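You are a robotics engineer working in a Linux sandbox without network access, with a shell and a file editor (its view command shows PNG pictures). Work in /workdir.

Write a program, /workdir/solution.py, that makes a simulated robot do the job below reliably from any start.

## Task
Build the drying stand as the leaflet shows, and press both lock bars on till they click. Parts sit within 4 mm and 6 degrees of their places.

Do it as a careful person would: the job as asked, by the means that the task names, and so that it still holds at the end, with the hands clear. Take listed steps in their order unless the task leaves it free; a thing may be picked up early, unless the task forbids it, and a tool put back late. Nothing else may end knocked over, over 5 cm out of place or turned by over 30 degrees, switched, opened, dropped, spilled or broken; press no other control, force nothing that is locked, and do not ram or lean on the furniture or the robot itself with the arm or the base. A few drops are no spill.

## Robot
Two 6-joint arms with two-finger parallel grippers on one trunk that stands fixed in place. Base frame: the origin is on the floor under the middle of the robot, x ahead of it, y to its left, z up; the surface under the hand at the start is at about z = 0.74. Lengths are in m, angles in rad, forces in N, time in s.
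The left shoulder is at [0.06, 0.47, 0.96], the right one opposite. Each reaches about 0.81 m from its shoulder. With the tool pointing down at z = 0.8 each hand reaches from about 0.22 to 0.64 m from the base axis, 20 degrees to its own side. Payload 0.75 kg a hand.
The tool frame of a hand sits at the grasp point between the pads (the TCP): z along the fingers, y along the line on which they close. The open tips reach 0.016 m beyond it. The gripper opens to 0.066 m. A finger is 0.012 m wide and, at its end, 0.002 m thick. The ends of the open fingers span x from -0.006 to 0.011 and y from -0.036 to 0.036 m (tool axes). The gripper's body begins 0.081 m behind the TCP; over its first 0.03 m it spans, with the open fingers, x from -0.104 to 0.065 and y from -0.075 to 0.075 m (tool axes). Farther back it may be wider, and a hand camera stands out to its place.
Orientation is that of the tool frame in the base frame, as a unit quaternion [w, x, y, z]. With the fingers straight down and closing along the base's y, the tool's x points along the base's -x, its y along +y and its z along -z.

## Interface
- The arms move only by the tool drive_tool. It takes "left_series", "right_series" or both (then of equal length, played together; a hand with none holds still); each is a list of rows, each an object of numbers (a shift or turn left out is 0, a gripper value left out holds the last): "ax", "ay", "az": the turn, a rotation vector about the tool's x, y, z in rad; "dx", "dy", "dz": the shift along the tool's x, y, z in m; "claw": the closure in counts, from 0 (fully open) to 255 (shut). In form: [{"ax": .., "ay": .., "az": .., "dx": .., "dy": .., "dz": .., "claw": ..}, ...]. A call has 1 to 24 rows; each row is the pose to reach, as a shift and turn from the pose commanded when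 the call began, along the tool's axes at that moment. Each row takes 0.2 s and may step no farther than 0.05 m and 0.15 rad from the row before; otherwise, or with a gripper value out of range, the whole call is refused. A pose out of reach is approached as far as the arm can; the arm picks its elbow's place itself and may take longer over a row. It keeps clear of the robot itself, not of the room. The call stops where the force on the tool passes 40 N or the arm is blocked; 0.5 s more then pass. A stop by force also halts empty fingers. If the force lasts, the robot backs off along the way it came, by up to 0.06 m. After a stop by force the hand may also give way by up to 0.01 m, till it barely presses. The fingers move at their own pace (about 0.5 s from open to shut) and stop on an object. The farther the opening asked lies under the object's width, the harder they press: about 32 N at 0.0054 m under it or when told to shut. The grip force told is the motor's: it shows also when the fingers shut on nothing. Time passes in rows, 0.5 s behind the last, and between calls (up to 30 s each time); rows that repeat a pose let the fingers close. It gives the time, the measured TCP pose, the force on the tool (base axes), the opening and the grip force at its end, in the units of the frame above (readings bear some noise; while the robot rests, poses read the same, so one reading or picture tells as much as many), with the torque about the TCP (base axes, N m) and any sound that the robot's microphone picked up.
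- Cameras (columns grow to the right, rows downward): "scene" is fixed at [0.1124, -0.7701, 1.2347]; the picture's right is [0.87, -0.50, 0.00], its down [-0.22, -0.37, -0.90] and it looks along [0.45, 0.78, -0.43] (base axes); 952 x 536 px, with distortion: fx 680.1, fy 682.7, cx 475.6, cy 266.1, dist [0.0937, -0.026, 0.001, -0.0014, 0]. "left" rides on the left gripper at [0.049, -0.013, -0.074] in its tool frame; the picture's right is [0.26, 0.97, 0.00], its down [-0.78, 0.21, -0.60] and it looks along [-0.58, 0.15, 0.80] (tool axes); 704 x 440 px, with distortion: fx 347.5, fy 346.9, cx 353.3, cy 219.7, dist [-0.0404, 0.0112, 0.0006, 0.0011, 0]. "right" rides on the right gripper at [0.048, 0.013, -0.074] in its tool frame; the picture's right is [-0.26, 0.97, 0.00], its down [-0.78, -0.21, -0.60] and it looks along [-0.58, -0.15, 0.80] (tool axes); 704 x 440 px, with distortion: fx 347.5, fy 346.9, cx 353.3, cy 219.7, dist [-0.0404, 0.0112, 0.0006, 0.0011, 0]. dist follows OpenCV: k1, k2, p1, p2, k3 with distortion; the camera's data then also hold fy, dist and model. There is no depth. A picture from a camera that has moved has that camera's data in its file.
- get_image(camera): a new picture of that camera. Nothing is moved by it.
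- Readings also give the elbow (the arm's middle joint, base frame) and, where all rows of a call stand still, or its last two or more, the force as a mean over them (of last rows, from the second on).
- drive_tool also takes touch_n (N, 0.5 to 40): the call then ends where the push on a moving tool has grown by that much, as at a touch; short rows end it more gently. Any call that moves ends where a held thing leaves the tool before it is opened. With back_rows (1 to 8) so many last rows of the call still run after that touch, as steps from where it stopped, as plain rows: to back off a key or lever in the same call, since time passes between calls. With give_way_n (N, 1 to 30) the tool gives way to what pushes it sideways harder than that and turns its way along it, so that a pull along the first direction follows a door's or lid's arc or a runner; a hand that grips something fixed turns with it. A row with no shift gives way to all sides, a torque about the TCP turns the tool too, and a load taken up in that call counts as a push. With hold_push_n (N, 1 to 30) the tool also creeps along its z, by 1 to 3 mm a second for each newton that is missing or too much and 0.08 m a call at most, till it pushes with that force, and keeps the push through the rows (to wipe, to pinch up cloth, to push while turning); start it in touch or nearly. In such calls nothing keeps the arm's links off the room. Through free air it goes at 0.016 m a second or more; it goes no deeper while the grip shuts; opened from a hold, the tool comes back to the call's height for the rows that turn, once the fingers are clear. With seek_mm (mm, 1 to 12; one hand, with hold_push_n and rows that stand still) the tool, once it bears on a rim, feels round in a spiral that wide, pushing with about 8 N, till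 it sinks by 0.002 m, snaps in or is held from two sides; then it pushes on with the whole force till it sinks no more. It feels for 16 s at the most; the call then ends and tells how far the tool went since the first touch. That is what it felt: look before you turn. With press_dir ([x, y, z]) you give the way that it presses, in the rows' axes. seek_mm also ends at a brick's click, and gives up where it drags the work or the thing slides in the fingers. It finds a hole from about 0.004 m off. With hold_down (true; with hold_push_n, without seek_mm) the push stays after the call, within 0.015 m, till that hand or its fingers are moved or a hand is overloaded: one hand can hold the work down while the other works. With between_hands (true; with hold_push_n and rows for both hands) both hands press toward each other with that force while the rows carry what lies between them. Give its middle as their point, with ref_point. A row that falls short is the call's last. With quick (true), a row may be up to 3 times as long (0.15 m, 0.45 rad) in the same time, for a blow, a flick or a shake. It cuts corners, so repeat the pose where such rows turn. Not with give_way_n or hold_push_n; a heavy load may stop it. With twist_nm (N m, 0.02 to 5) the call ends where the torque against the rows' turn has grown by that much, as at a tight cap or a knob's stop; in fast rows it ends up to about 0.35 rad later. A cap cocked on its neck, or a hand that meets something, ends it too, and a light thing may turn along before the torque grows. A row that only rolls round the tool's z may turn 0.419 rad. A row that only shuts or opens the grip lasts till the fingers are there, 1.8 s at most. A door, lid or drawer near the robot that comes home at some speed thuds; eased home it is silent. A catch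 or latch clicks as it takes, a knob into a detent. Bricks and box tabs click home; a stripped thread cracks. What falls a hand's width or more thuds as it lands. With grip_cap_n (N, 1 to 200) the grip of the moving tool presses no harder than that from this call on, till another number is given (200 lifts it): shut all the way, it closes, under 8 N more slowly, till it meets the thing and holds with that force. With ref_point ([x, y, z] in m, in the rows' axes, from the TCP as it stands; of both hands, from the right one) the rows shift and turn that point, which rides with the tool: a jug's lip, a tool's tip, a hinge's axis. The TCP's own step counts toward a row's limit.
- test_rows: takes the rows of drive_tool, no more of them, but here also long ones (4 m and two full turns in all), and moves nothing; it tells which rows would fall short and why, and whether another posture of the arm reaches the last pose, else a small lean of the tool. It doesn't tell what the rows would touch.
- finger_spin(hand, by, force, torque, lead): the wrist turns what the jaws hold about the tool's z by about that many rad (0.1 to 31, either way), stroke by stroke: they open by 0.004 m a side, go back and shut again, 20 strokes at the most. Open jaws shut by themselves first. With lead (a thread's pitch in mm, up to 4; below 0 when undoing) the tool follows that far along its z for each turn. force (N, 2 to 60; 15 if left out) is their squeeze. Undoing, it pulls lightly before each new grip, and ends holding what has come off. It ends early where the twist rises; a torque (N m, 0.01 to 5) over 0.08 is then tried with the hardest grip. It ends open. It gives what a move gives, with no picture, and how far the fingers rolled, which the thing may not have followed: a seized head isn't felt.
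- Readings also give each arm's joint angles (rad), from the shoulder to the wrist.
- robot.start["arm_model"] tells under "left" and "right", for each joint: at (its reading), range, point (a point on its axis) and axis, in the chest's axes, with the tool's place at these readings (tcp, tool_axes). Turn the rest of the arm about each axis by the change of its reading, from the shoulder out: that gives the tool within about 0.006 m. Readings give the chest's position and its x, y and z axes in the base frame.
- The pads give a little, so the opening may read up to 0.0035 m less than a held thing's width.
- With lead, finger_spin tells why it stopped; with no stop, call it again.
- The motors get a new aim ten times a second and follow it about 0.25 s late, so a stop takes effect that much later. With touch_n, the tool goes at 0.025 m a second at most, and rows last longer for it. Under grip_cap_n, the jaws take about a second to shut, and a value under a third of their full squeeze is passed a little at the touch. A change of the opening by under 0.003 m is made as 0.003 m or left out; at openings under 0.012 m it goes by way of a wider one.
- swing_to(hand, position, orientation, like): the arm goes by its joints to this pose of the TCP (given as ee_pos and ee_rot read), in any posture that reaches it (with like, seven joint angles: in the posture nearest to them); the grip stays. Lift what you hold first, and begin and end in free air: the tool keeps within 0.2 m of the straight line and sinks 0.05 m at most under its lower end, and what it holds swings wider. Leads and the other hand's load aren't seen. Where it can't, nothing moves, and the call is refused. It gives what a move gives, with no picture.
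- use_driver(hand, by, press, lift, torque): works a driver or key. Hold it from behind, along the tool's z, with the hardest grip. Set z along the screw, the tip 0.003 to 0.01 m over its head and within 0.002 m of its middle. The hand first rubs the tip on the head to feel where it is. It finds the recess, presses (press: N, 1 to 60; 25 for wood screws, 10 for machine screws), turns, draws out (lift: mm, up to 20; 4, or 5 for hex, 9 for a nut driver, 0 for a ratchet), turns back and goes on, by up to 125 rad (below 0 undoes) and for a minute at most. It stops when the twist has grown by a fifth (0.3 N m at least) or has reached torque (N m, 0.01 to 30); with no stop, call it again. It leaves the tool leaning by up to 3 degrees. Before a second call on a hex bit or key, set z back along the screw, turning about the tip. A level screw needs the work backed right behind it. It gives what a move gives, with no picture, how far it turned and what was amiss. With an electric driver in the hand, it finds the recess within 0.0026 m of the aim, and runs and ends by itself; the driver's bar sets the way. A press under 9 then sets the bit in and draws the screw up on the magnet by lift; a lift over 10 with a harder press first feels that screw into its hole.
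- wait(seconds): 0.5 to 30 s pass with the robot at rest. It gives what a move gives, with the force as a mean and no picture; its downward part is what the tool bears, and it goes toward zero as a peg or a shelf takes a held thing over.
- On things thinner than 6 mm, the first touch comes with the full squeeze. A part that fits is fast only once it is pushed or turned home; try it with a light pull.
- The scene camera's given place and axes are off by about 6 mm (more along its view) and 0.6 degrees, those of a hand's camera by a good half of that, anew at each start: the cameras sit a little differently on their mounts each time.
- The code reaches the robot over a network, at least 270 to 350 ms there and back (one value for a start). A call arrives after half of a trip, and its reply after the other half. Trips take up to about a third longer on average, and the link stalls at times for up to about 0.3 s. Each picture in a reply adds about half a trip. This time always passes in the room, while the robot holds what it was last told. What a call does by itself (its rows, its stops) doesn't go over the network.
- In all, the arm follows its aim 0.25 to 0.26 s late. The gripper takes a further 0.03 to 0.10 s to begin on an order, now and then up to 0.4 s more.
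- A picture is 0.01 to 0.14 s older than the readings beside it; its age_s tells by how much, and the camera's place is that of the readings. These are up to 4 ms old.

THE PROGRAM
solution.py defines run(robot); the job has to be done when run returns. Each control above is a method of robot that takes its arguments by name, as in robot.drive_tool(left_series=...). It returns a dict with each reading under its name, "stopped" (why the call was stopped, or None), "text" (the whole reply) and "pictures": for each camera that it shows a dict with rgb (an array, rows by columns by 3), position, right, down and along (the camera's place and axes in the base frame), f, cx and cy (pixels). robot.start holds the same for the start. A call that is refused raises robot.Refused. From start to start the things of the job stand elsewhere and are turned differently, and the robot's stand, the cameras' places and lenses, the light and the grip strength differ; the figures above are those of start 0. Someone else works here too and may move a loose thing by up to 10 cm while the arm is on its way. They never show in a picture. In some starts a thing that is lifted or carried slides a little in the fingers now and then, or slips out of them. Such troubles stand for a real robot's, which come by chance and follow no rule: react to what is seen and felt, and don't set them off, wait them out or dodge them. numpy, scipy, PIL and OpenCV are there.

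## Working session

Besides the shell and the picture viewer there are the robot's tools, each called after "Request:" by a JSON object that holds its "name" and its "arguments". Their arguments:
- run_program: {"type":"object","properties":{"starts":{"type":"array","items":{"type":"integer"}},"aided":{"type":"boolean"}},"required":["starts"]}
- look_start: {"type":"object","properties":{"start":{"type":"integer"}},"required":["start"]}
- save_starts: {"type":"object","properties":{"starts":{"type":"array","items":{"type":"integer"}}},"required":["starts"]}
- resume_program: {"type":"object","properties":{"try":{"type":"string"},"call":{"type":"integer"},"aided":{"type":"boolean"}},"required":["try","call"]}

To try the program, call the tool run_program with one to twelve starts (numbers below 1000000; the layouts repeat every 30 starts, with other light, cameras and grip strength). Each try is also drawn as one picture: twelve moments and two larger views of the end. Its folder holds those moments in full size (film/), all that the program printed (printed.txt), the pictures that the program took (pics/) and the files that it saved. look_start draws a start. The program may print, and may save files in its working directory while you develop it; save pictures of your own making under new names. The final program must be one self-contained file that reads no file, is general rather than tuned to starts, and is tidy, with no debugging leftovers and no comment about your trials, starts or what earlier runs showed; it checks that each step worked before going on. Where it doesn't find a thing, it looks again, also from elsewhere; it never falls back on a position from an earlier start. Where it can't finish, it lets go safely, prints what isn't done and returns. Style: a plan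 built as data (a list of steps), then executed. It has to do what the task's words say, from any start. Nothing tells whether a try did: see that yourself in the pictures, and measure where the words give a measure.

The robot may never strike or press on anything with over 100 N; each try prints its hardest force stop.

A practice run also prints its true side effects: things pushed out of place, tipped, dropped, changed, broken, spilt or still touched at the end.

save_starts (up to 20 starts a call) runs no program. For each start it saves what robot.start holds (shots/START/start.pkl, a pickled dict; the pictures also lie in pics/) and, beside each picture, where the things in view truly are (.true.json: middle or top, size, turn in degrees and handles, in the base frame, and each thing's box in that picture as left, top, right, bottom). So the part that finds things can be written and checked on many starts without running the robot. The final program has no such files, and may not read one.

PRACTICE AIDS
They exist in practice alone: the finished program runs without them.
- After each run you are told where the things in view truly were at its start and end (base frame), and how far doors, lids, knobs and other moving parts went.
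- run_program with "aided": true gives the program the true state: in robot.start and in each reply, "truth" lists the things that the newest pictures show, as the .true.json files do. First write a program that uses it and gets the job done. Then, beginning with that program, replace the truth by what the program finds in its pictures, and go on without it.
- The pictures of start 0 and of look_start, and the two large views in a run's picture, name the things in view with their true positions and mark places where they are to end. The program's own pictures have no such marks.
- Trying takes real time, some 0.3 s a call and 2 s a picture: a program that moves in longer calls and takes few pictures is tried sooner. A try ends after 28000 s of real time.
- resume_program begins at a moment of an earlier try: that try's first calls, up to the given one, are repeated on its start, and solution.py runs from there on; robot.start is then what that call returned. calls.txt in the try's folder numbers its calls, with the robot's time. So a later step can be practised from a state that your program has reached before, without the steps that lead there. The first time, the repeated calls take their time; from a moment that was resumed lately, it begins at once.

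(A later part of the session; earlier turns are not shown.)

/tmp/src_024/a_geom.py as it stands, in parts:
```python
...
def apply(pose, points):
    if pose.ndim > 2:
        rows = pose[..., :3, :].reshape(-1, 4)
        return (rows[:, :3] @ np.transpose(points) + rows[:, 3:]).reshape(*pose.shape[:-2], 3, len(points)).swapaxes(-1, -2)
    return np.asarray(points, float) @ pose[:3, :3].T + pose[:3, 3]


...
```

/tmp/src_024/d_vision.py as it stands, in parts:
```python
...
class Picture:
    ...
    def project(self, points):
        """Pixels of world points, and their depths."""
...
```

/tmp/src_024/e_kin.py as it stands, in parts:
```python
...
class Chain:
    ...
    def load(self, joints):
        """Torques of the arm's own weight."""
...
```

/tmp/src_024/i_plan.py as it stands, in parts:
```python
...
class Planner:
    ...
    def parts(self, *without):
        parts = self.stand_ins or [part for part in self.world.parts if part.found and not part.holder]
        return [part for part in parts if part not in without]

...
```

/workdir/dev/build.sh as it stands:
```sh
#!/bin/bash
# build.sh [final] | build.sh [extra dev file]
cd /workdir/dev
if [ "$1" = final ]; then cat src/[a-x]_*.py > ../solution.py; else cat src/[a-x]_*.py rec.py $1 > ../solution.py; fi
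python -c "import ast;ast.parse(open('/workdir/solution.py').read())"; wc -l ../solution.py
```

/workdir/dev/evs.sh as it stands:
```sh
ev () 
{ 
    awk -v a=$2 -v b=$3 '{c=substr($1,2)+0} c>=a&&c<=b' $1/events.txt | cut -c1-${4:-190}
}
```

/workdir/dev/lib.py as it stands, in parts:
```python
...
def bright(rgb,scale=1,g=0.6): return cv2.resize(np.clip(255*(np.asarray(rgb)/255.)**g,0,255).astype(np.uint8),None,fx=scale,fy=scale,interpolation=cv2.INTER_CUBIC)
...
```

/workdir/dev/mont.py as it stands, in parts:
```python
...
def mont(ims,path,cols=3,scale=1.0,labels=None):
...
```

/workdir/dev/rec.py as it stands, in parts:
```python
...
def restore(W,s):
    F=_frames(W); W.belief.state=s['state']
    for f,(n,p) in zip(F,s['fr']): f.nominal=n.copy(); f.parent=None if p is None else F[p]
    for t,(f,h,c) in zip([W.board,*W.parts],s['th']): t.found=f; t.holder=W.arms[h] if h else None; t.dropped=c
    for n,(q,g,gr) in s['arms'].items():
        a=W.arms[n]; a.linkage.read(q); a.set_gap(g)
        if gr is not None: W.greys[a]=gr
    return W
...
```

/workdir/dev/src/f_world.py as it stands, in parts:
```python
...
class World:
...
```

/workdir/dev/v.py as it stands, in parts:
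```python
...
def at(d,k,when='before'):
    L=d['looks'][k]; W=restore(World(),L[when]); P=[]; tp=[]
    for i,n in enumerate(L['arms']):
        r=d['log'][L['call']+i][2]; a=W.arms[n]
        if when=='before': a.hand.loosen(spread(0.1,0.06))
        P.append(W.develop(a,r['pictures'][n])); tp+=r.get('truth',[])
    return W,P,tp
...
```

```bash
cd /workdir/dev && . ./evs.sh; grep -n "INJECT\|FOUND\|TROUBLE\|LOSE\|lose" ../runs/025_start24/events.txt | cut -c1-200 | tail -30; cat rec.py | head -80
```

```text
4:c10 L3 t22   FOUND det board base tray upright upright bar bar rail rail rail rail
83:c112 L27 t258   FOUND det rail[-20. 258.  10.][-0. -0.]
172:c219 L47 t486 INJECT rail [0.06  0.018 0.279]
174:c221 L47 t489 TROUBLE the rail is not between the fingers
180:c231 L50 t522   FOUND det rail[ 36.  -1. 156.][ 0. -0.]
192:c257 L59 t629   FOUND tri rail[ 43.  26. 100.][-36.   0.]
205:c268 L61 t654 INJECT rail [0.087 0.032 0.276]
206:c270 L61 t657 TROUBLE the rail is not between the fingers
212:c278 L64 t682   FOUND det rail[-26. -82.   8.][0. 0.]
216:c281 L65 t693 TROUBLE the rail is not where it was
231:c293 L67 t720 TROUBLE the left arm has no free way


# ---- development recorder
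import pickle as _pickle, traceback as _tb, time as _time
def support(S,p):
    e=Evidence(S,p); return e.share,e.count
def _frames(W):
    F=[W.board,*W.parts]
    for a in W.arms.values(): F+=[a.root,a.linkage,a.flange,a.hand,a.camera,*a.fingers,*a.links]
    return F
def snap(W):
    F=_frames(W)
    return dict(state=W.belief.state,fr=[(f.nominal.copy(),F.index(f.parent) if f.parent else None) for f in F],
        th=[(t.found,t.holder and t.holder.name,t.dropped) for t in [W.board,*W.parts]],arms={n:(a.joints.copy(),a.gap,W.greys.get(a)) for n,a in W.arms.items()})
def restore(W,s):
    F=_frames(W); W.belief.state=s['state']
    for f,(n,p) in zip(F,s['fr']): f.nominal=n.copy(); f.parent=None if p is None else F[p]
    for t,(f,h,c) in zip([W.board,*W.parts],s['th']): t.found=f; t.holder=W.arms[h] if h else None; t.dropped=c
    for n,(q,g,gr) in s['arms'].items():
        a=W.arms[n]; a.linkage.read(q); a.set_gap(g)
        if gr is not None: W.greys[a]=gr
    return W
class Rec:
    def __init__(s,robot):
        s._r=robot; s.start=robot.start; s.Refused=robot.Refused; s.log=[('start',{},s._small(robot.start))]; s.looks=[]; s.ev=[]; s.clock=0
    def _small(s,r):
        r=dict(r)
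        if r.get('pictures'): r['pictures']={k:dict(p,rgb=cv2.imencode('.jpg',p['rgb'][...,::-1],[cv2.IMWRITE_JPEG_QUALITY,95,cv2.IMWRITE_JPEG_SAMPLING_FACTOR,0x111111])[1]) for k,p in r['pictures'].items()}
        return r
    def note(s,t): s.ev.append('c%d L%d t%.0f %s'%(len(s.log)-1,len(s.looks),s.clock,t))
    def __getattr__(s,n):
        def f(**kw):
            try: r=getattr(s._r,n)(**kw)
            except s.Refused as e: s.log.append((n,kw,str(e))); s.note('REFUSED %s %s'%(n,str(e)[:200])); raise
            s.log.append((n,kw,s._small(r))); s.clock=r.get('clock',s.clock)
            if r.get('stopped'): s.note('STOP '+r['stopped'][:200])
            if r.get('heard'): s.note('SOUND %s'%r['heard'])
            return r
        return f
    def save(s,**kw):
        _pickle.dump(dict(log=s.log,looks=s.looks,**kw),open('log.pkl','wb')); open('events.txt','w').write('\n'.join(s.ev)+'\n')
def _d(x):
    if isinstance(x,ArmModel): return x.name
    if isinstance(x,Transfer):
        H=x.part.pose@x.pinch
        return '%s %s#%d cost %.1f lean %.0f roll %.0f'%(x.arm.name,x.part.kind,x.part.block.start//6-11,x.cost,np.degrees(np.arcsin(H[2,0])),np.degrees(np.arcsin(H[2,1])))
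    if isinstance(x,Thing): return x.kind
    if isinstance(x,np.ndarray): return str(x[:3,3].round(3)) if x.shape==(4,4) else ''
    return str(x)[:30] if isinstance(x,(str,int,float)) else ''
_R=[None]
def _wrap(cls,name):
    f=getattr(cls,name)
    def g(self,*a,**k):
        _R[0].note(name+' '+' '.join(map(_d,a)))
        try: return f(self,*a,**k)
        except Trouble as t:
            if not hasattr(t,'told'): t.told=1; _R[0].note('TROUBLE %s'%t)
            raise
    setattr(cls,name,g)
for _n in 'pick start_afresh calibrate clear examine tap tow slide set_down grasp lay_down insert press open_fingers back_off watch arrange fit lock inspect nudge tumble'.split():
    if hasattr(Job,_n): _wrap(Job,_n)
def rel(W,p):
    O=min((invert(W.base.pose@s)@p.pose for s in SEATS[p.kind]),key=lambda O:np.linalg.norm(O[:3,3]))
    if O[0,0]<0: O=O@turn('z',np.pi)
    t=to_twist(O); return '%s[%.1f %.1f %.1f|%.1f %.1f %.1f]'%(p.kind[:3],*t[:3]*1e3,*np.degrees(t[3:]))
_look=Hands.look
def _lk(self,*arms,**kw):
    R=_R[0]; W=self.world; before=snap(W); c=len(R.log); t0=_time.process_time()
    P,S=_look(self,*arms,**kw)
    R.note('  look %s %.1fs '%('+'.join(a.name[0] for a in arms),_time.process_time()-t0)+' '.join('%s%d:%.2f/%d'%(p.kind[:3],i,*support(S,p)) for i,p in enumerate(W.parts) if support(S,p)[1] and (p.holder or support(S,p)[0]<0.55))
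           +' '+' '.join(rel(W,p) for p in W.parts if p.holder and p.kind!='base')+''.join(' LOST:'+p.kind for p in W.lost('board',*KIT))[:60])
    R.looks.append(dict(call=c,arms=[a.name for a in arms],before=before,after=snap(W)))
    return P,S
Hands.look=_lk
def _wd(name):
    f=getattr(World,name)
    def _dt(W,p,*a):
        lost=W.lost('board',*KIT); f(W,p,*a); n=[t for t in lost if t.found]
        if n: _R[0].note('  FOUND '+name[:3]+' '+' '.join(t.kind+(str((1e3*(invert(W.board.pose)@t.pose)[:3,3]).round())+str(np.degrees(np.arcsin((t.pose@invert(LYING[t.kind]))[2,:2])).round()) if len(n)<3 else '') for t in n))
    setattr(World,name,_dt)
```

View /workdir/runs/025_start24/film.png

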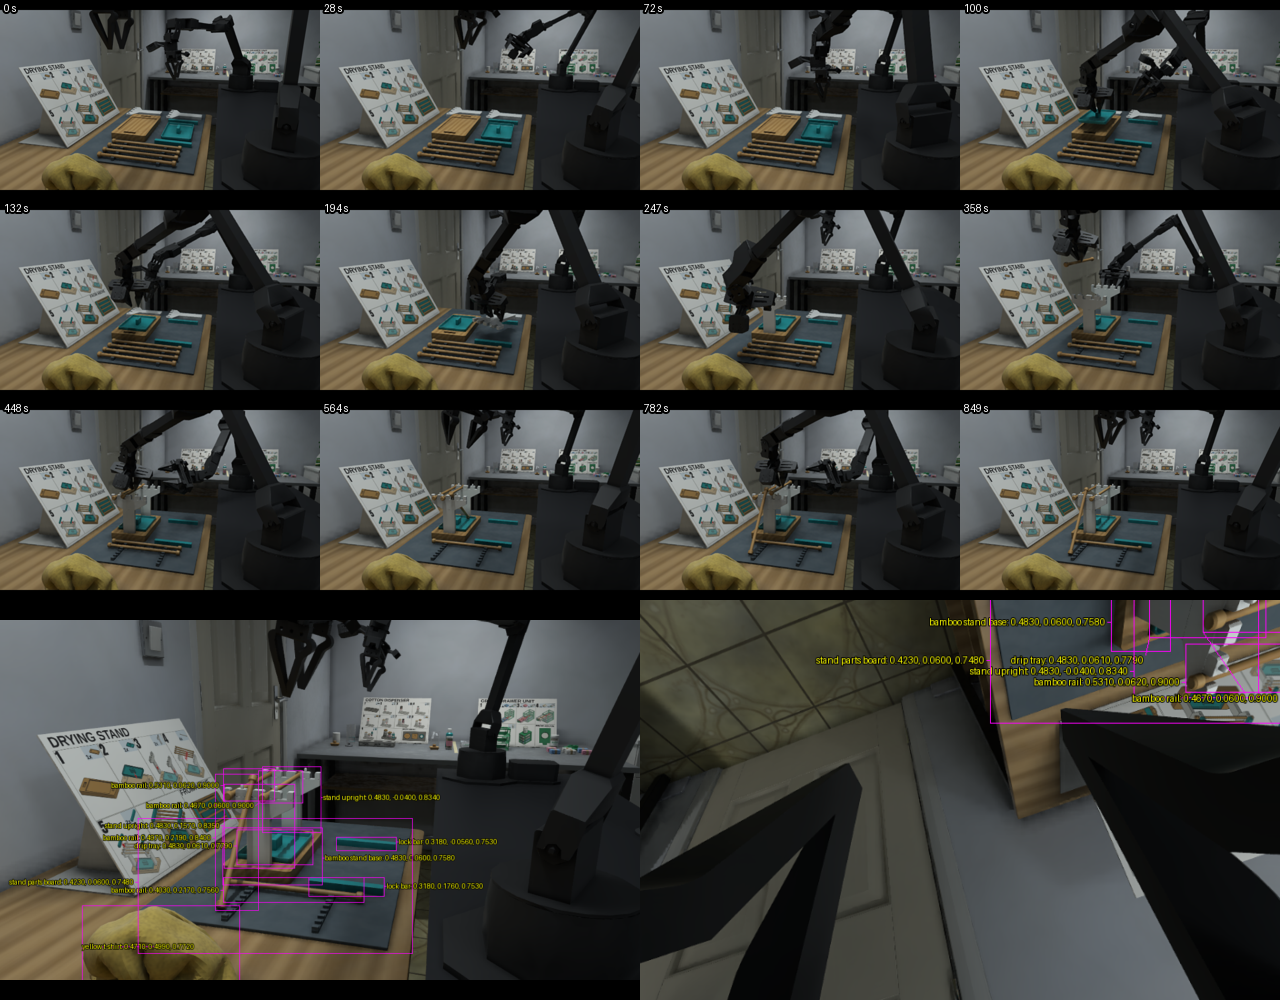

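```bash
cd /workdir/dev && . ./evs.sh; ev ../runs/025_start24 219 400 170 | grep -v "back_off\|open_fingers" | head -90
```

```text
c219 L47 t486 INJECT rail [0.06  0.018 0.279]
c220 L47 t488 SOUND thud
c221 L47 t489 TROUBLE the rail is not between the fingers
c222 L47 t492     glide err [-1.1 -1.2 -0.9] F [ 3. -2.  0.] gap 0.0 
c226 L47 t505   look l 0.3s   LOST:rail
c228 L48 t511   look l 0.3s   LOST:rail
c231 L49 t522   look l 0.3s   LOST:rail
c231 L50 t522   FOUND det rail[ 36.  -1. 156.][ 0. -0.]
c231 L50 t522 inspect 
c231 L50 t522 examine 2
c233 L50 t531   look l 0.9s rai6:0.19/131  LOST:rail
c236 L51 t542   look r 0.3s   LOST:rail
c240 L52 t555   look l 0.3s   LOST:rail
c244 L53 t571   look r 0.4s   LOST:rail
c247 L54 t582   look l 0.4s   LOST:rail
c250 L55 t595   look r 0.7s rai8:0.55/35  LOST:rail
c253 L56 t608   look l 0.3s   LOST:rail
c255 L57 t618   look l 0.3s   LOST:rail
c257 L58 t629   look l 0.5s   LOST:rail
c257 L59 t629   FOUND tri rail[ 43.  26. 100.][-36.   0.]
c257 L59 t629 pick left rail#6 cost 0.4 lean -3 roll -16
c257 L59 t629 grasp left rail#6 cost 0.4 lean -3 roll -16
c259 L59 t636   look l 0.3s  
c260 L60 t639     glide err [-1.5 -0.5 -2. ] F [ 6. -7. -0.] gap 19.8 
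c261 L60 t639   look l 0.7s  
c262 L61 t643     glide err [ 1.3 -0.5 -1. ] F [-4.  3. -2.] gap 19.8 
c263 L61 t644     glide err [-0.3 -1.4 -2.2] F [ 2. -3. -1.] gap 13.8 
c264 L61 t646     glide err [-0.1 -1.  -0.8] F [ 6. -7. -1.] gap 13.8 
c266 L61 t649     glide err [-0.8  1.5  1.7] F [ 1. -2. -0.] gap 8.4 rai[27.9 1.6 -38.1|-0.5 -36.4 -1.6]
c267 L61 t652     glide err [-0.5 -0.4  0.7] F [ 9. -9.  2.] gap 8.4 rai[27.9 -15.9 10.6|-0.6 -36.2 -1.7]
c267 L61 t652 insert left [0.    0.016 0.155]
c268 L61 t654 INJECT rail [0.087 0.032 0.276]
c270 L61 t657 TROUBLE the rail is not between the fingers
c271 L61 t660     glide err [ 0.1 -0.2 -1.4] F [ 1. -3.  0.] gap 0.0 
c273 L61 t663   look l 0.8s upr3:0.46/10  LOST:rail
c275 L62 t671   look l 0.5s upr3:0.52/15  LOST:rail
c278 L63 t682   look l 0.3s   LOST:rail
c278 L64 t682   FOUND det rail[-26. -82.   8.][0. 0.]
c278 L64 t682 pick left rail#6 cost 0.3 lean 20 roll -0
c278 L64 t682 grasp left rail#6 cost 0.3 lean 20 roll -0
c281 L64 t693   look l 0.6s  
c281 L65 t693 TROUBLE the rail is not where it was
c282 L65 t697     glide err [ 0.3 -0.3 -0.6] F [ 1. -3. -1.] gap 20.1 
c282 L65 t697 pick left rail#6 cost 0.7 lean -22 roll -0
c282 L65 t697 grasp left rail#6 cost 0.7 lean -22 roll -0
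c285 L65 t706   look l 0.4s  
c286 L66 t709     glide err [-0.2  1.1  0.7] F [-2.  4. -2.] gap 19.8 
c287 L66 t709   look l 0.3s  
c288 L67 t711     glide err [ 0.6  2.2 -0.5] F [-2.  5. -1.] gap 19.8 
c289 L67 t713     glide err [-1.1  1.2  0.9] F [-2.  3. -1.] gap 13.8 
c290 L67 t714     glide err [-0.8  0.8  1.3] F [-4.  6. -1.] gap 13.8 
c292 L67 t718     glide err [-0.1 -1.2  0.4] F [ 4. -9. -3.] gap 8.7 rai[-63.7 26.6 -120.0|-2.0 2.9 76.9]
c293 L67 t720     glide err [ 0.2 -0.6 -0.1] F [ 3. -7. -2.] gap 8.7 rai[-64.2 26.2 -70.2|-1.9 2.8 77.0]
c293 L67 t720 insert left [0.    0.016 0.155]
c293 L67 t720 TROUBLE the left arm has no free way
c294 L67 t723     glide err [ 0.4  0.6 -0.8] F [ 1. -4. -2.] gap 8.7 rai[-63.7 25.7 -41.2|-1.8 2.7 76.9]
c294 L67 t723 lay_down left  
c297 L67 t730   look l 0.2s rai6:0.85/42 rai[144.7 -49.5 -102.0|-0.1 3.2 15.8]
c298 L68 t734     glide err [ 0.4 -0.1  1.5] F [ 6. -1. -1.] gap 8.7 rai[144.9 -47.5 -146.7|0.0 -0.1 15.2]
c301 L68 t740     glide err [ 0.5 -0.1  1.5] F [-3.  0. -2.] gap 19.8 
c302 L68 t740   look l 0.3s  
c302 L69 t740 pick left rail#6 cost 0.2 lean 35 roll 0
c302 L69 t740 grasp left rail#6 cost 0.2 lean 35 roll 0
c305 L69 t749   look l 0.8s upr2:0.54/73 bar4:0.12/13 
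c306 L70 t752     glide err [-0.2  0.7 -0.3] F [-2.  0. -2.] gap 19.8 
c307 L70 t752   look l 0.5s upr2:0.43/24 
c308 L71 t756     glide err [-0.9  0.5 -0.3] F [-8.  2. -0.] gap 19.8 
c309 L71 t757     glide err [ 1.2 -0.2  1.2] F [1. 1. 0.] gap 13.8 
c311 L71 t760     glide err [ 0.2 -0.4 -0. ] F [ 6. -2. -2.] gap 8.7 rai[149.0 -46.4 -134.0|-0.0 -1.1 13.9]
c312 L71 t762     glide err [-1.6  0.2 -0.7] F [-5. -0. -0.] gap 8.7 rai[176.2 -38.0 -93.2|-0.1 -1.1 13.9]
c312 L71 t762 insert left [0.    0.016 0.155]
c313 L71 t766 watch right  
c317 L71 t777   look l+r 1.7s rai6:0.80/196 rai9:0.23/242 rai[1.2 2.2 44.3|-0.2 1.2 -0.1] LOST:rail
c318 L72 t782     glide err [ 0.2  0.8 -1.1] F [-1.  0. -2.] gap 8.7 rai[0.8 -0.3 20.9|-0.2 -0.0 0.0]
c320 L72 t782   look l+r 0.8s rai6:0.77/230 rai[1.0 -0.5 21.2|-0.1 0.0 0.1] LOST:rail
c321 L73 t785     glide err [ 1.3 -0.9 -0.3] F [ 8. -5.  1.] gap 8.7 rai[-1.0 -1.4 16.2|-0.4 0.2 -0.0]
c322 L73 t787     glide err [-0.  -0.  -1.5] F [ 4. -4. -1.] gap 8.7 rai[-0.0 -0.0 15.0|-0.0 -0.0 -0.1]
c323 L73 t788     glide err [-0.1 -0.1 -0.3] F [ 1. -1. -2.] gap 8.7 rai[-0.1 0.1 7.7|-0.1 0.0 -0.2]
c325 L73 t788   look l+r 0.8s rai6:0.79/220 rai[-0.1 0.1 7.4|-0.1 0.1 -0.2] LOST:rail
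c326 L74 t792     glide err [ 0.2 -0.1 -0.8] F [ 3. -1.  5.] gap 8.7 rai[-0.1 -0.1 -0.8|0.1 -0.1 -0.2]
c329 L74 t798     glide err [ 0.3  1.  -1.3] F [-5.  4. -2.] gap 19.8 
c331 L74 t798   look l+r 0.7s   LOST:rail
c331 L75 t798 slide left rail#7 cost 0.8 lean 34 roll -11
c331 L75 t798 grasp left rail#7 cost 0.8 lean 34 roll -11
c333 L75 t801   look l 0.3s   LOST:rail
c334 L76 t804     glide err [ 0.6  0.8 -1.1] F [ 2. -2. -1.] gap 19.8 
c335 L76 t804   look l 0.7s upr2:0.53/77  LOST:rail
c336 L77 t807     glide err [-0.3 -0.1  0.2] F [-3.  3. -1.] gap 19.8 
c337 L77 t809     glide err [-1.2  0.4  0.2] F [-4.  3. -3.] gap 13.8 
c339 L77 t812     glide err [ 0.2 -0.6  1.3] F [ 2. -2. -1.] gap 8.7 rai[-0.6 0.1 1.5|-0.5 0.1 0.1]
```

```bash
cd /workdir/dev && . ./evs.sh; grep -n "INJECT" ../runs/025_start0/events.txt ../runs/025_start2/events.txt ../runs/025_start7/events.txt | cut -c1-150; grep -A14 "INJECT bar" ../runs/025_start0/events.txt | cut -c1-150; cat v.py | head -50; cat mkres.py; sed -n 80,140p rec.py
```

```text
../runs/025_start0/events.txt:119:c151 L35 t338 INJECT upright [-0.215  0.071  0.056]
../runs/025_start0/events.txt:292:c371 L80 t840 INJECT bar [-0.138 -0.01   0.201]
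../runs/025_start2/events.txt:90:c108 L26 t253 INJECT upright [-0.092  0.044  0.074]
../runs/025_start2/events.txt:170:c212 L53 t573 INJECT rail [0.168 0.013 0.231]
../runs/025_start2/events.txt:236:c298 L70 t779 INJECT rail [0.061 0.109 0.221]
../runs/025_start2/events.txt:308:c390 L89 t1000 INJECT bar [0.105 0.101 0.21 ]
../runs/025_start2/events.txt:330:c421 L96 t1093 INJECT bar [0.118 0.039 0.209]
../runs/025_start7/events.txt:47:c68 L16 t180 INJECT upright [-0.102 -0.021  0.071]
../runs/025_start7/events.txt:234:c305 L63 t731 INJECT bar [0.119 0.098 0.211]
../runs/025_start7/events.txt:346:c455 L97 t1060 INJECT bar [0.004 0.214 0.09 ]
c371 L80 t840 INJECT bar [-0.138 -0.01   0.201]
c372 L80 t842 SOUND thud
c373 L80 t843 TROUBLE the bar is not between the fingers
c373 L80 t843 back_off right
c374 L80 t846     glide err [ 0.1 -0.5  0.5] F [9. 6. 4.] gap 0.0 
c377 L80 t852   look r 0.6s tra1:0.54/13  LOST:bar
c379 L81 t859   look r 0.5s   LOST:bar
c382 L82 t871   look r 0.4s   LOST:bar
c382 L83 t871   FOUND tri bar[   8. -123.    1.][2. 1.]
c384 L83 t880   look r 0.4s   LOST:bar
c387 L84 t890   look r 0.3s   LOST:bar
c389 L85 t897   look r 1.0s   LOST:bar
c389 L86 t897   FOUND tri bar[   8. -123.    6.][1. 0.]
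c391 L86 t906   look r 0.5s   LOST:bar
c394 L87 t918   look r 0.5s   LOST:bar
"v.py RUN look-indices... [r = recompute absorb, d = also detect]"
from lib import *
_s=open('/workdir/dev/rec.py').read(); exec(_s[:_s.index('class Rec')]); exec(_s[_s.index('def rel('):_s.index('_look=Hands')])
def at(d,k,when='before'):
    L=d['looks'][k]; W=restore(World(),L[when]); P=[]; tp=[]
    for i,n in enumerate(L['arms']):
        r=d['log'][L['call']+i][2]; a=W.arms[n]
        if when=='before': a.hand.loosen(spread(0.1,0.06))
        P.append(W.develop(a,r['pictures'][n])); tp+=r.get('truth',[])
    return W,P,tp
def over(W,P,scale=1):
    S=W.sight(P,W.known())
    for x in S: x.match(1.2)
    return [drawS(p,S,scale) for p in P]
if __name__=='__main__':
    ims=[]; A=sys.argv[1:]
    for a in A:
        if '_' in a: d=load(a.replace('_','_start'))
        if not a.isdigit(): continue
        W,P,tp=at(d,int(a),'before' if 'r' in A or 'd' in A else 'after')
        if 'r' in A or 'd' in A: W.absorb(P)
        if 'd' in A: W.detect(P[0])
        ims+=[bright(p.rgb,g=0.8) for p in P] if 'raw' in A else over(W,P)
    mont(ims,'m0.png',3 if len(ims)>4 else 2,0.85 if len(ims)>4 else 1)
"mkres.py RUN look [extra.py]: build solution.py that resumes after that look"
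import sys,pickle,base64,zlib,subprocess
nm=sys.argv[1].replace('_','_start'); d=pickle.load(open(f'/workdir/runs/{nm}/log.pkl','rb')); L=d['looks'][int(sys.argv[2])]
s='''
import base64 as _b, zlib as _z
_S=_pickle.loads(_z.decompress(_b.b64decode(%r)))
_i2=Job.__init__
def _i3(self,robot):
    _i2(self,robot); restore(self.world,_S); self.rig.take(self.rig.reply)
    for a in self.arms:
        self.pictures_taken[a]=9; self.views[a.name]=[IDENTITY]*3; self.surprises[a.name]=0; self.rig.photograph(a)
    self.arranged|={("tray",),("upright","rail","bar")}
Job.__init__=_i3
'''%base64.b64encode(zlib.compress(pickle.dumps(L['after'])))
if len(sys.argv)>3: s+=open(sys.argv[3]).read()
open('/tmp/res.py','w').write(s); subprocess.run(['./build.sh','/tmp/res.py']); print('resume',nm,'call',L['call']+len(L['arms'])-1)
    setattr(World,name,_dt)
_wd('detect'); _wd('triangulate')
_gl=Hands.glide
def _g(self,arm,pose,**k):
    try: _gl(self,arm,pose,**k)
    finally:
        p=self.held(arm); _R[0].note('    glide err %s F %s gap %.1f %s'%(((arm.hand.pose-pose)[:3,3]*1e3).round(1),self.rig.force(arm).round(),arm.gap*1e3,rel(self.world,p) if p and p.kind!='base' else ''))
Hands.glide=_g
_init=Job.__init__
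def _i(self,robot): robot.job=self; _init(self,robot)
Job.__init__=_i
_run=run
def run(robot):
    R=_R[0]=Rec(robot)
    try: _run(R)
    except Exception: R.note(_tb.format_exc()); print(_tb.format_exc()[-600:])
    finally:
        W=R.job.world; R.note('END '+' '.join(rel(W,p) for p in W.parts[1:] if p.parent is W.base)); R.save(end=snap(W)); print(' '*2500)
```

```bash
cd /workdir/dev && . ./evs.sh; ev ../runs/025_start2 421 700 150 | grep -v "back_off\|open_fingers" | awk '!/look . 0\.[0-9]s +LOST:bar$/' | head -60; python v.py 025_0 82 85 025_2 98 99 025_7 66 68 raw
```

```text
c421 L96 t1093 INJECT bar [0.118 0.039 0.209]
c423 L96 t1096 TROUBLE the bar is not between the fingers
c424 L96 t1098     glide err [ 1.9 -0.7 -1.9] F [ 0. -0. -2.] gap 0.0 
c424 L96 t1098 examine 2
c438 L101 t1151   FOUND tri bar[-18. 187.   5.][-0. -0.]
c438 L101 t1151 pick left bar#5 cost 1.9 lean -15 roll -0
c438 L101 t1151 grasp left bar#5 cost 1.9 lean -15 roll -0
c441 L101 t1163   look l 0.6s upr3:0.45/29 
c442 L102 t1167     glide err [-0.5  0.  -0.7] F [-0. -0. -2.] gap 26.0 
c443 L102 t1167   look l 0.5s upr2:0.48/57 
c444 L103 t1170     glide err [-0.2  0.5  0.3] F [-2.  2. -2.] gap 26.0 
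c445 L103 t1172     glide err [-0.4  0.7  1.6] F [-3.  1. -1.] gap 20.0 
c447 L103 t1175     glide err [-0.5 -1.4  0.7] F [ 5. -5. -3.] gap 13.4 bar[83.8 77.7 -148.7|-0.6 -0.1 -48.1]
c448 L103 t1178     glide err [0.8 0.3 0.1] F [ 1. -2.  0.] gap 13.4 bar[94.1 86.2 -100.5|-0.6 -0.2 -48.1]
c448 L103 t1178 lay_down left [ 0.308 -0.045  0.746]
c450 L103 t1181   look l 0.3s bar5:0.66/78 bar[91.9 179.0 -126.1|-3.2 1.9 -61.1]
c451 L104 t1185     glide err [-0.4 -0.2  2. ] F [ 0. -2.  1.] gap 13.4 bar[94.4 180.4 -162.3|0.0 0.1 -60.1]
c454 L104 t1190     glide err [ 0.5 -0.1 -0.7] F [-0. -1. -1.] gap 25.4 
c455 L104 t1190   look l 0.5s upr2:0.20/11 
c455 L105 t1190 pick left bar#5 cost 1.1 lean -28 roll -0
c455 L105 t1190 grasp left bar#5 cost 1.1 lean -28 roll -0
c457 L105 t1194   look l 0.4s  
c458 L106 t1197     glide err [-1.   1.1 -2.5] F [-0.  2. -1.] gap 25.4 
c459 L106 t1197   look l 0.3s  
c460 L107 t1200     glide err [-1.2  1.2  0.1] F [-3.  6. -2.] gap 25.4 
c461 L107 t1202     glide err [-0.9  1.1 -0.9] F [-2.  5. -2.] gap 20.4 
c463 L107 t1205     glide err [ 0.6 -1.8  1.2] F [ 3. -7. -2.] gap 13.2 bar[91.2 178.4 -149.2|0.1 -0.1 -58.8]
c464 L107 t1208     glide err [ 0.6 -0.8 -0.7] F [ 3. -8. -2.] gap 13.2 bar[-89.7 189.8 -105.7|0.0 -0.2 -58.9]
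c464 L107 t1208 insert left [0.1   0.    0.164]
c465 L107 t1213 watch right  
c468 L107 t1218   look l+r 0.5s bar5:0.64/199 bar[-1.4 2.8 40.5|0.0 1.2 0.1]
c469 L108 t1221     glide err [ 1.1  1.5 -0.5] F [ 6. -9.  1.] gap 13.2 bar[1.6 -1.0 14.5|0.1 -0.2 0.0]
c471 L108 t1221   look l+r 1.4s upr2:0.54/208 bar5:0.60/192 bar[1.6 -0.9 14.4|0.0 -0.0 0.1]
c472 L109 t1226     glide err [0.4 0.9 0.5] F [ 2. -2. -1.] gap 13.2 bar[0.9 -0.4 10.0|0.1 0.1 -0.1]
c473 L109 t1227     glide err [1.  0.9 2.1] F [ 4. -4.  0.] gap 13.2 bar[0.9 -1.0 11.6|-0.0 -0.1 0.1]
c474 L109 t1229     glide err [ 0.5 -0.3 -0.3] F [ 0.  1. -1.] gap 13.2 bar[-0.3 -0.5 9.2|0.1 -0.1 -0.2]
c475 L109 t1231     glide err [ 0.1 -3.7  8. ] F [  8. -13.   7.] gap 13.2 bar[-3.9 -0.5 9.0|-0.8 0.5 -0.5]
c477 L109 t1231   look l+r 1.6s upr2:0.49/176 bar5:0.60/195 bar[-2.7 -0.5 9.0|-0.2 0.7 -0.5]
c478 L110 t1235     glide err [-0.5 -1.4 -1.5] F [ 6. -8. -0.] gap 13.2 bar[-4.1 -0.0 12.5|-0.2 0.8 -0.6]
c480 L110 t1235   look l+r 1.6s upr2:0.53/173 bar5:0.61/193 bar[-4.1 0.2 12.8|-0.2 0.8 -0.6]
c481 L111 t1240     glide err [-0.9  0.   1.2] F [-6.  7. -4.] gap 13.2 bar[0.1 0.9 10.7|0.2 -0.2 -0.2]
c482 L111 t1241     glide err [ 0.8 -0.9  0.1] F [ 6. -8.  2.] gap 13.2 bar[-0.9 -0.9 9.6|-0.2 0.1 -0.0]
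c483 L111 t1243     glide err [-0.4  0.3  0.5] F [-2.  4. -2.] gap 13.2 bar[0.3 0.4 10.0|0.1 0.0 -0.0]
c484 L111 t1244     glide err [ 0.2 -3.3  8.4] F [ 5. -6.  4.] gap 13.2 bar[-3.5 -0.5 9.4|-0.7 0.6 -0.2]
c486 L111 t1244   look l+r 1.3s upr2:0.47/184 bar5:0.62/196 bar[-2.4 -0.0 8.9|-0.1 0.4 -0.2]
c487 L112 t1249     glide err [ 0.6 -0.3  0.4] F [  8. -10.   1.] gap 13.2 bar[-2.7 -0.6 14.3|-0.0 0.4 -0.4]
c487 L112 t1249 watch right   
c491 L112 t1258   look l+r 2.0s upr2:0.49/196 bar5:0.66/200 bar[-2.3 -0.7 13.0|0.1 0.2 -0.5]
c492 L113 t1263     glide err [-0.3 -0.9  0.2] F [ 1. -0. -2.] gap 13.2 bar[-0.9 0.3 9.7|0.1 0.0 -0.2]
c493 L113 t1264     glide err [-0.5 -0.6 -0.7] F [ 1. -1. -2.] gap 13.2 bar[-0.6 0.5 8.8|0.1 0.0 -0.2]
c494 L113 t1266     glide err [-0.9  0.3 -0.5] F [ 2. -4. -0.] gap 13.2 bar[0.3 0.9 9.0|0.2 -0.1 -0.0]
c495 L113 t1267     glide err [-0.2 -0.6  1. ] F [-3.  3. -2.] gap 13.2 bar[-0.7 0.2 10.5|0.1 0.1 -0.0]
c496 L113 t1269     glide err [ 0.7 -3.8  7. ] F [  8. -13.   6.] gap 13.2 bar[-4.1 -1.0 8.0|-0.7 0.8 -0.4]
c498 L113 t1269   look l+r 1.6s upr2:0.46/196 bar5:0.65/199 bar[-1.9 -0.7 8.0|-0.1 1.0 -0.3]
c499 L114 t1274     glide err [ 0.4 -0.2 -0.2] F [ 8. -9.  1.] gap 13.2 bar[-2.2 -1.1 12.8|-0.0 1.1 -0.2]
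c501 L114 t1274   look l+r 1.6s upr2:0.49/195 bar5:0.67/200 bar[-2.5 -1.3 12.7|0.1 1.3 -0.2]
c502 L115 t1278     glide err [-0.   1.5  0. ] F [-2.  2. -2.] gap 13.2 bar[3.5 0.0 9.5|0.1 -0.0 -0.0]
c503 L115 t1280     glide err [ 0.3  0.3 -0.1] F [ 0. -2. -0.] gap 13.2 bar[2.4 -0.2 9.4|0.1 -0.3 -0.2]
c504 L115 t1282     glide err [ 0.4 -3.1  6.9] F [ 2. -1.  4.] gap 13.2 bar[-1.2 -0.8 8.0|-0.7 0.4 -0.4]
c506 L115 t1282   look l+r 1.7s upr2:0.45/222 bar5:0.68/199 bar[-0.2 -0.8 8.2|-0.0 -0.4 -0.3]
```

View /workdir/dev/m0.png

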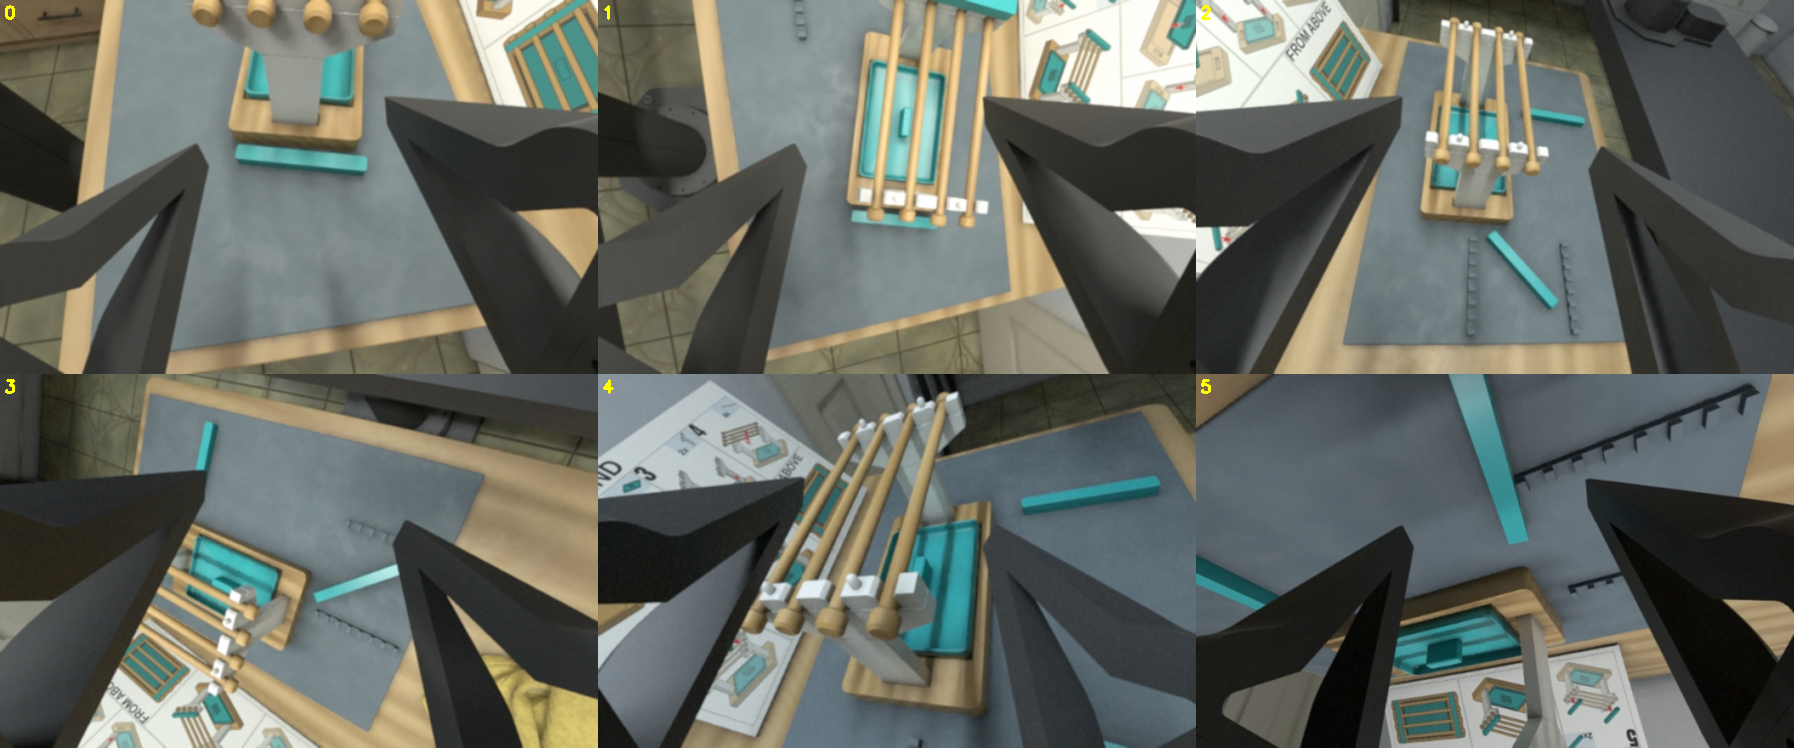

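```bash
cd /workdir/runs; for d in 025_start*; do echo $d $(grep -o "gap 1[0-9.]* bar" $d/events.txt | uniq | cut -d' ' -f2 | tr '\n' ' '); done; for d in 02[0-3]_start*; do grep -oh "gap 1[0-9.]* bar" $d/events.txt | uniq | cut -d' ' -f2; done | sort -n | uniq -c; grep -h -B1 -A3 "between the fingers" 01[5-9]_start*/events.txt 02[0-3]_start*/events.txt | grep -v "back_off\|look" | cut -c1-150 | head -50
```

```text
025_start0 14.8
025_start14 14.8
025_start2 14.8 13.4 13.2
025_start24
025_start25 15.0
025_start27 14.9
025_start4 15.0
025_start7 14.9 13.1 13.3 14.9
025_start8 14.8
025_start9 14.8 15.1 15.0 14.9 14.8
      5 14.7
     22 14.8
     15 14.9
      9 15.0
      5 15.1
      1 15.2
c207 L45 t533 STOP stopped in row 20 (left hand): the held thing left the tool; the commanded pose is now the measured one
c208 L45 t534 TROUBLE the rail is not between the fingers
c209 L45 t536     glide err [-0.7  1.3  1.4] F [-5.  6. -2.] gap 0.0 
--
c218 L48 t561     glide err [-0.8  1.4 -0.6] F [-4.  4. -1.] gap 13.9 
c219 L48 t563 TROUBLE the rail is not between the fingers
c220 L48 t566     glide err [ 0.5  1.  -0.2] F [ 0.  0. -1.] gap 0.0 
--
c36 L10 t92 STOP stopped in row 13 (right hand): the held thing left the tool; the commanded pose is now the measured one
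c37 L10 t93 TROUBLE the tray is not between the fingers
c38 L10 t96     glide err [-0.1  0.1 -0.7] F [5. 6. 0.] gap 0.0 
--
c151 L33 t370 STOP stopped in row 5 (right hand): the held thing left the tool; the commanded pose is now the measured one
c152 L33 t371 TROUBLE the upright is not between the fingers
c153 L33 t373     glide err [ 0.7 -0.2 -1.3] F [ 3.  1. -3.] gap 0.0 
--
c187 L40 t406 STOP stopped in row 5 (left hand): the held thing left the tool; the commanded pose is now the measured one
c188 L40 t407 TROUBLE the rail is not between the fingers
c189 L40 t410     glide err [-0.9 -0.  -0.2] F [ 0. -2. -1.] gap 0.0 
--
c287 L66 t612     glide err [-0.4  0.6 -0.3] F [ 2.  2. -2.] gap 20.0 
c288 L66 t614 TROUBLE the bar is not between the fingers
c289 L66 t617     glide err [1.2 0.8 0.5] F [ 8.  6. -1.] gap 0.0 
--
c292 L61 t676 SOUND thud, thud
c293 L61 t677 TROUBLE the rail is not between the fingers
c294 L61 t679     glide err [-0.1  1.6  0.2] F [-6.  3. -4.] gap 0.0 
--
c264 L59 t599 STOP stopped in row 24 (left hand): the held thing left the tool; the commanded pose is now the measured one
c265 L59 t600 TROUBLE the rail is not between the fingers
c266 L59 t603     glide err [-0.1  0.6 -0.4] F [-5.  6. -5.] gap 0.0 
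--
c271 L59 t622 STOP stopped in row 7 (left hand): the held thing left the tool; the commanded pose is now the measured one
c272 L59 t623 TROUBLE the rail is not between the fingers
c273 L59 t626     glide err [-1.7 -0.1  1.4] F [ 5. -3.  2.] gap 0.0 
--
c272 L55 t675 SOUND thud
c273 L55 t676 TROUBLE the rail is not between the fingers
c274 L55 t679     glide err [-1.  -0.8  2.3] F [ 4. -4.  3.] gap 0.0 
```

```bash
cd /workdir/dev && . ./evs.sh; ev ../runs/025_start7 305 460 120 | grep "look l+r\|watch\|pick" | head -8; python v.py 025_2 108 113 025_7 70 75 raw
```

```text
c326 L68 t801 pick right bar#4 cost 1.8 lean -15 roll -2
c352 L74 t871 pick right bar#4 cost 0.4 lean 38 roll -0
c364 L76 t905 watch left  
c384 L81 t940 watch left   
c416 L89 t989 watch left   
```

View /workdir/dev/m0.png

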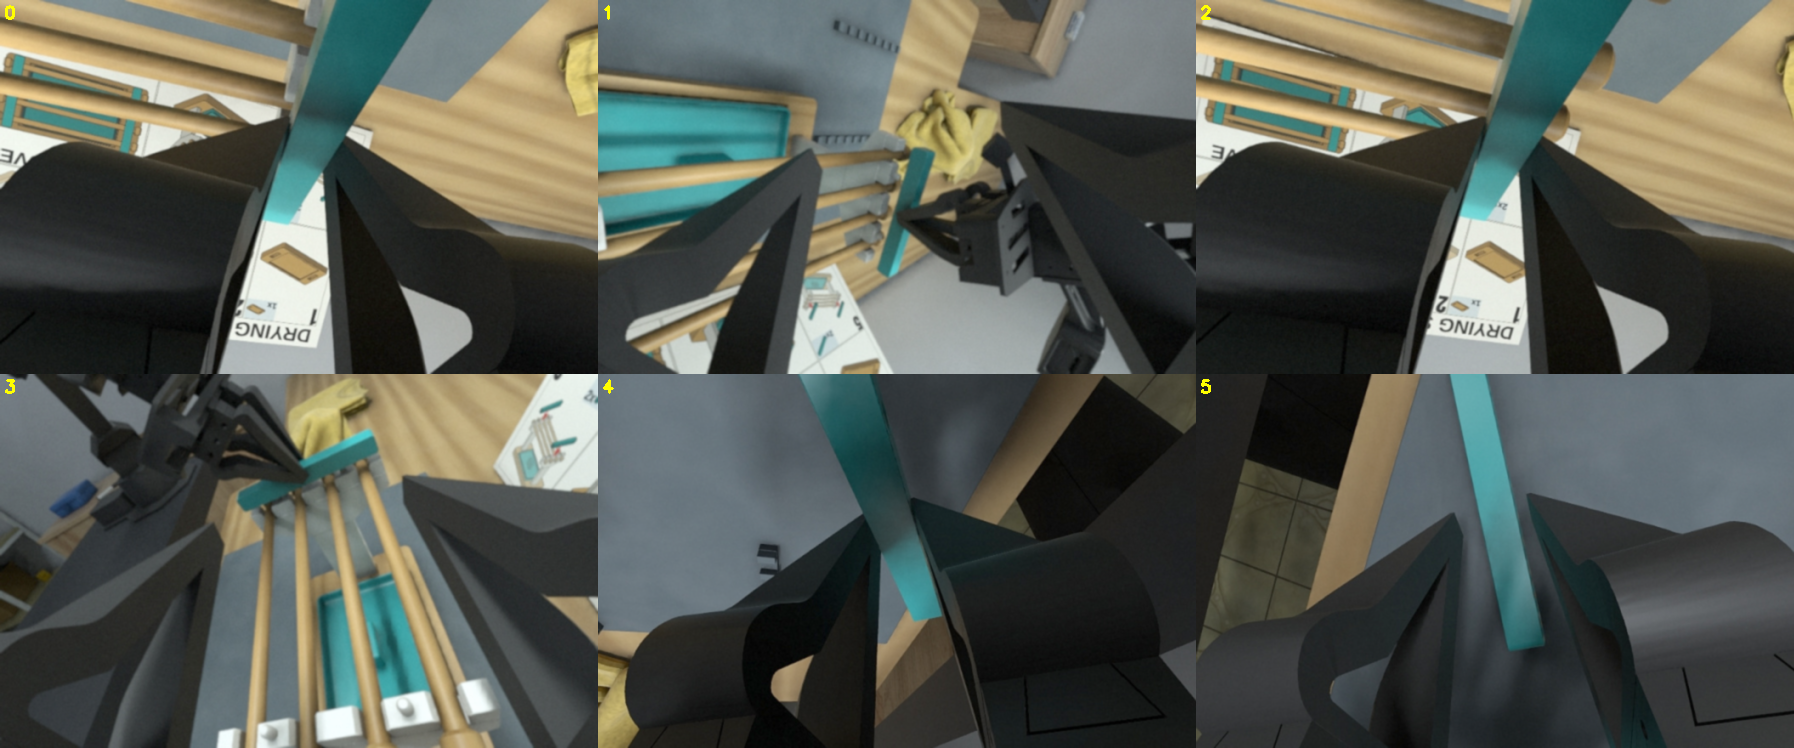

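```bash
cd /workdir/dev && cat > /tmp/crop.py <<'E'
from v import *
ims=[]
for run,idx,ks in [('025_start2',5,[97,98,100,101,104,105]),('025_start7',4,[64,65,66,67,68,69,72,73,74,110,120,130])]:
    d=load(run); pose=None
    for k in ks[::-1]:
        W,P,tp=at(d,k,'after'); b=W.parts[idx-1] if W.parts[idx-1].kind=='bar' and W.parts[idx-1].dropped else [p for p in W.parts if p.kind=='bar' and p.dropped][0]
        if b.found: pose=b.pose
        else:
            W2=restore(World(),d['looks'][k+1]['before']); b2=[p for p in W2.parts if p.kind=='bar' and p.dropped][0]
            if b2.found: pose=b2.pose
        if pose is None: continue
        p=P[-1]; px,_=p.project(apply(pose,b.shape.middle)[None]); x,y=np.clip(px[0],[100,100],p.size-100).astype(int)
        ims.append(cv2.resize(bright(p.rgb,g=0.8)[y-100:y+100,x-100:x+100],None,fx=1.5,fy=1.5))
mont(ims,'m0.png',6,1)
E
python - < /tmp/crop.py
```

```text
(no output)
```

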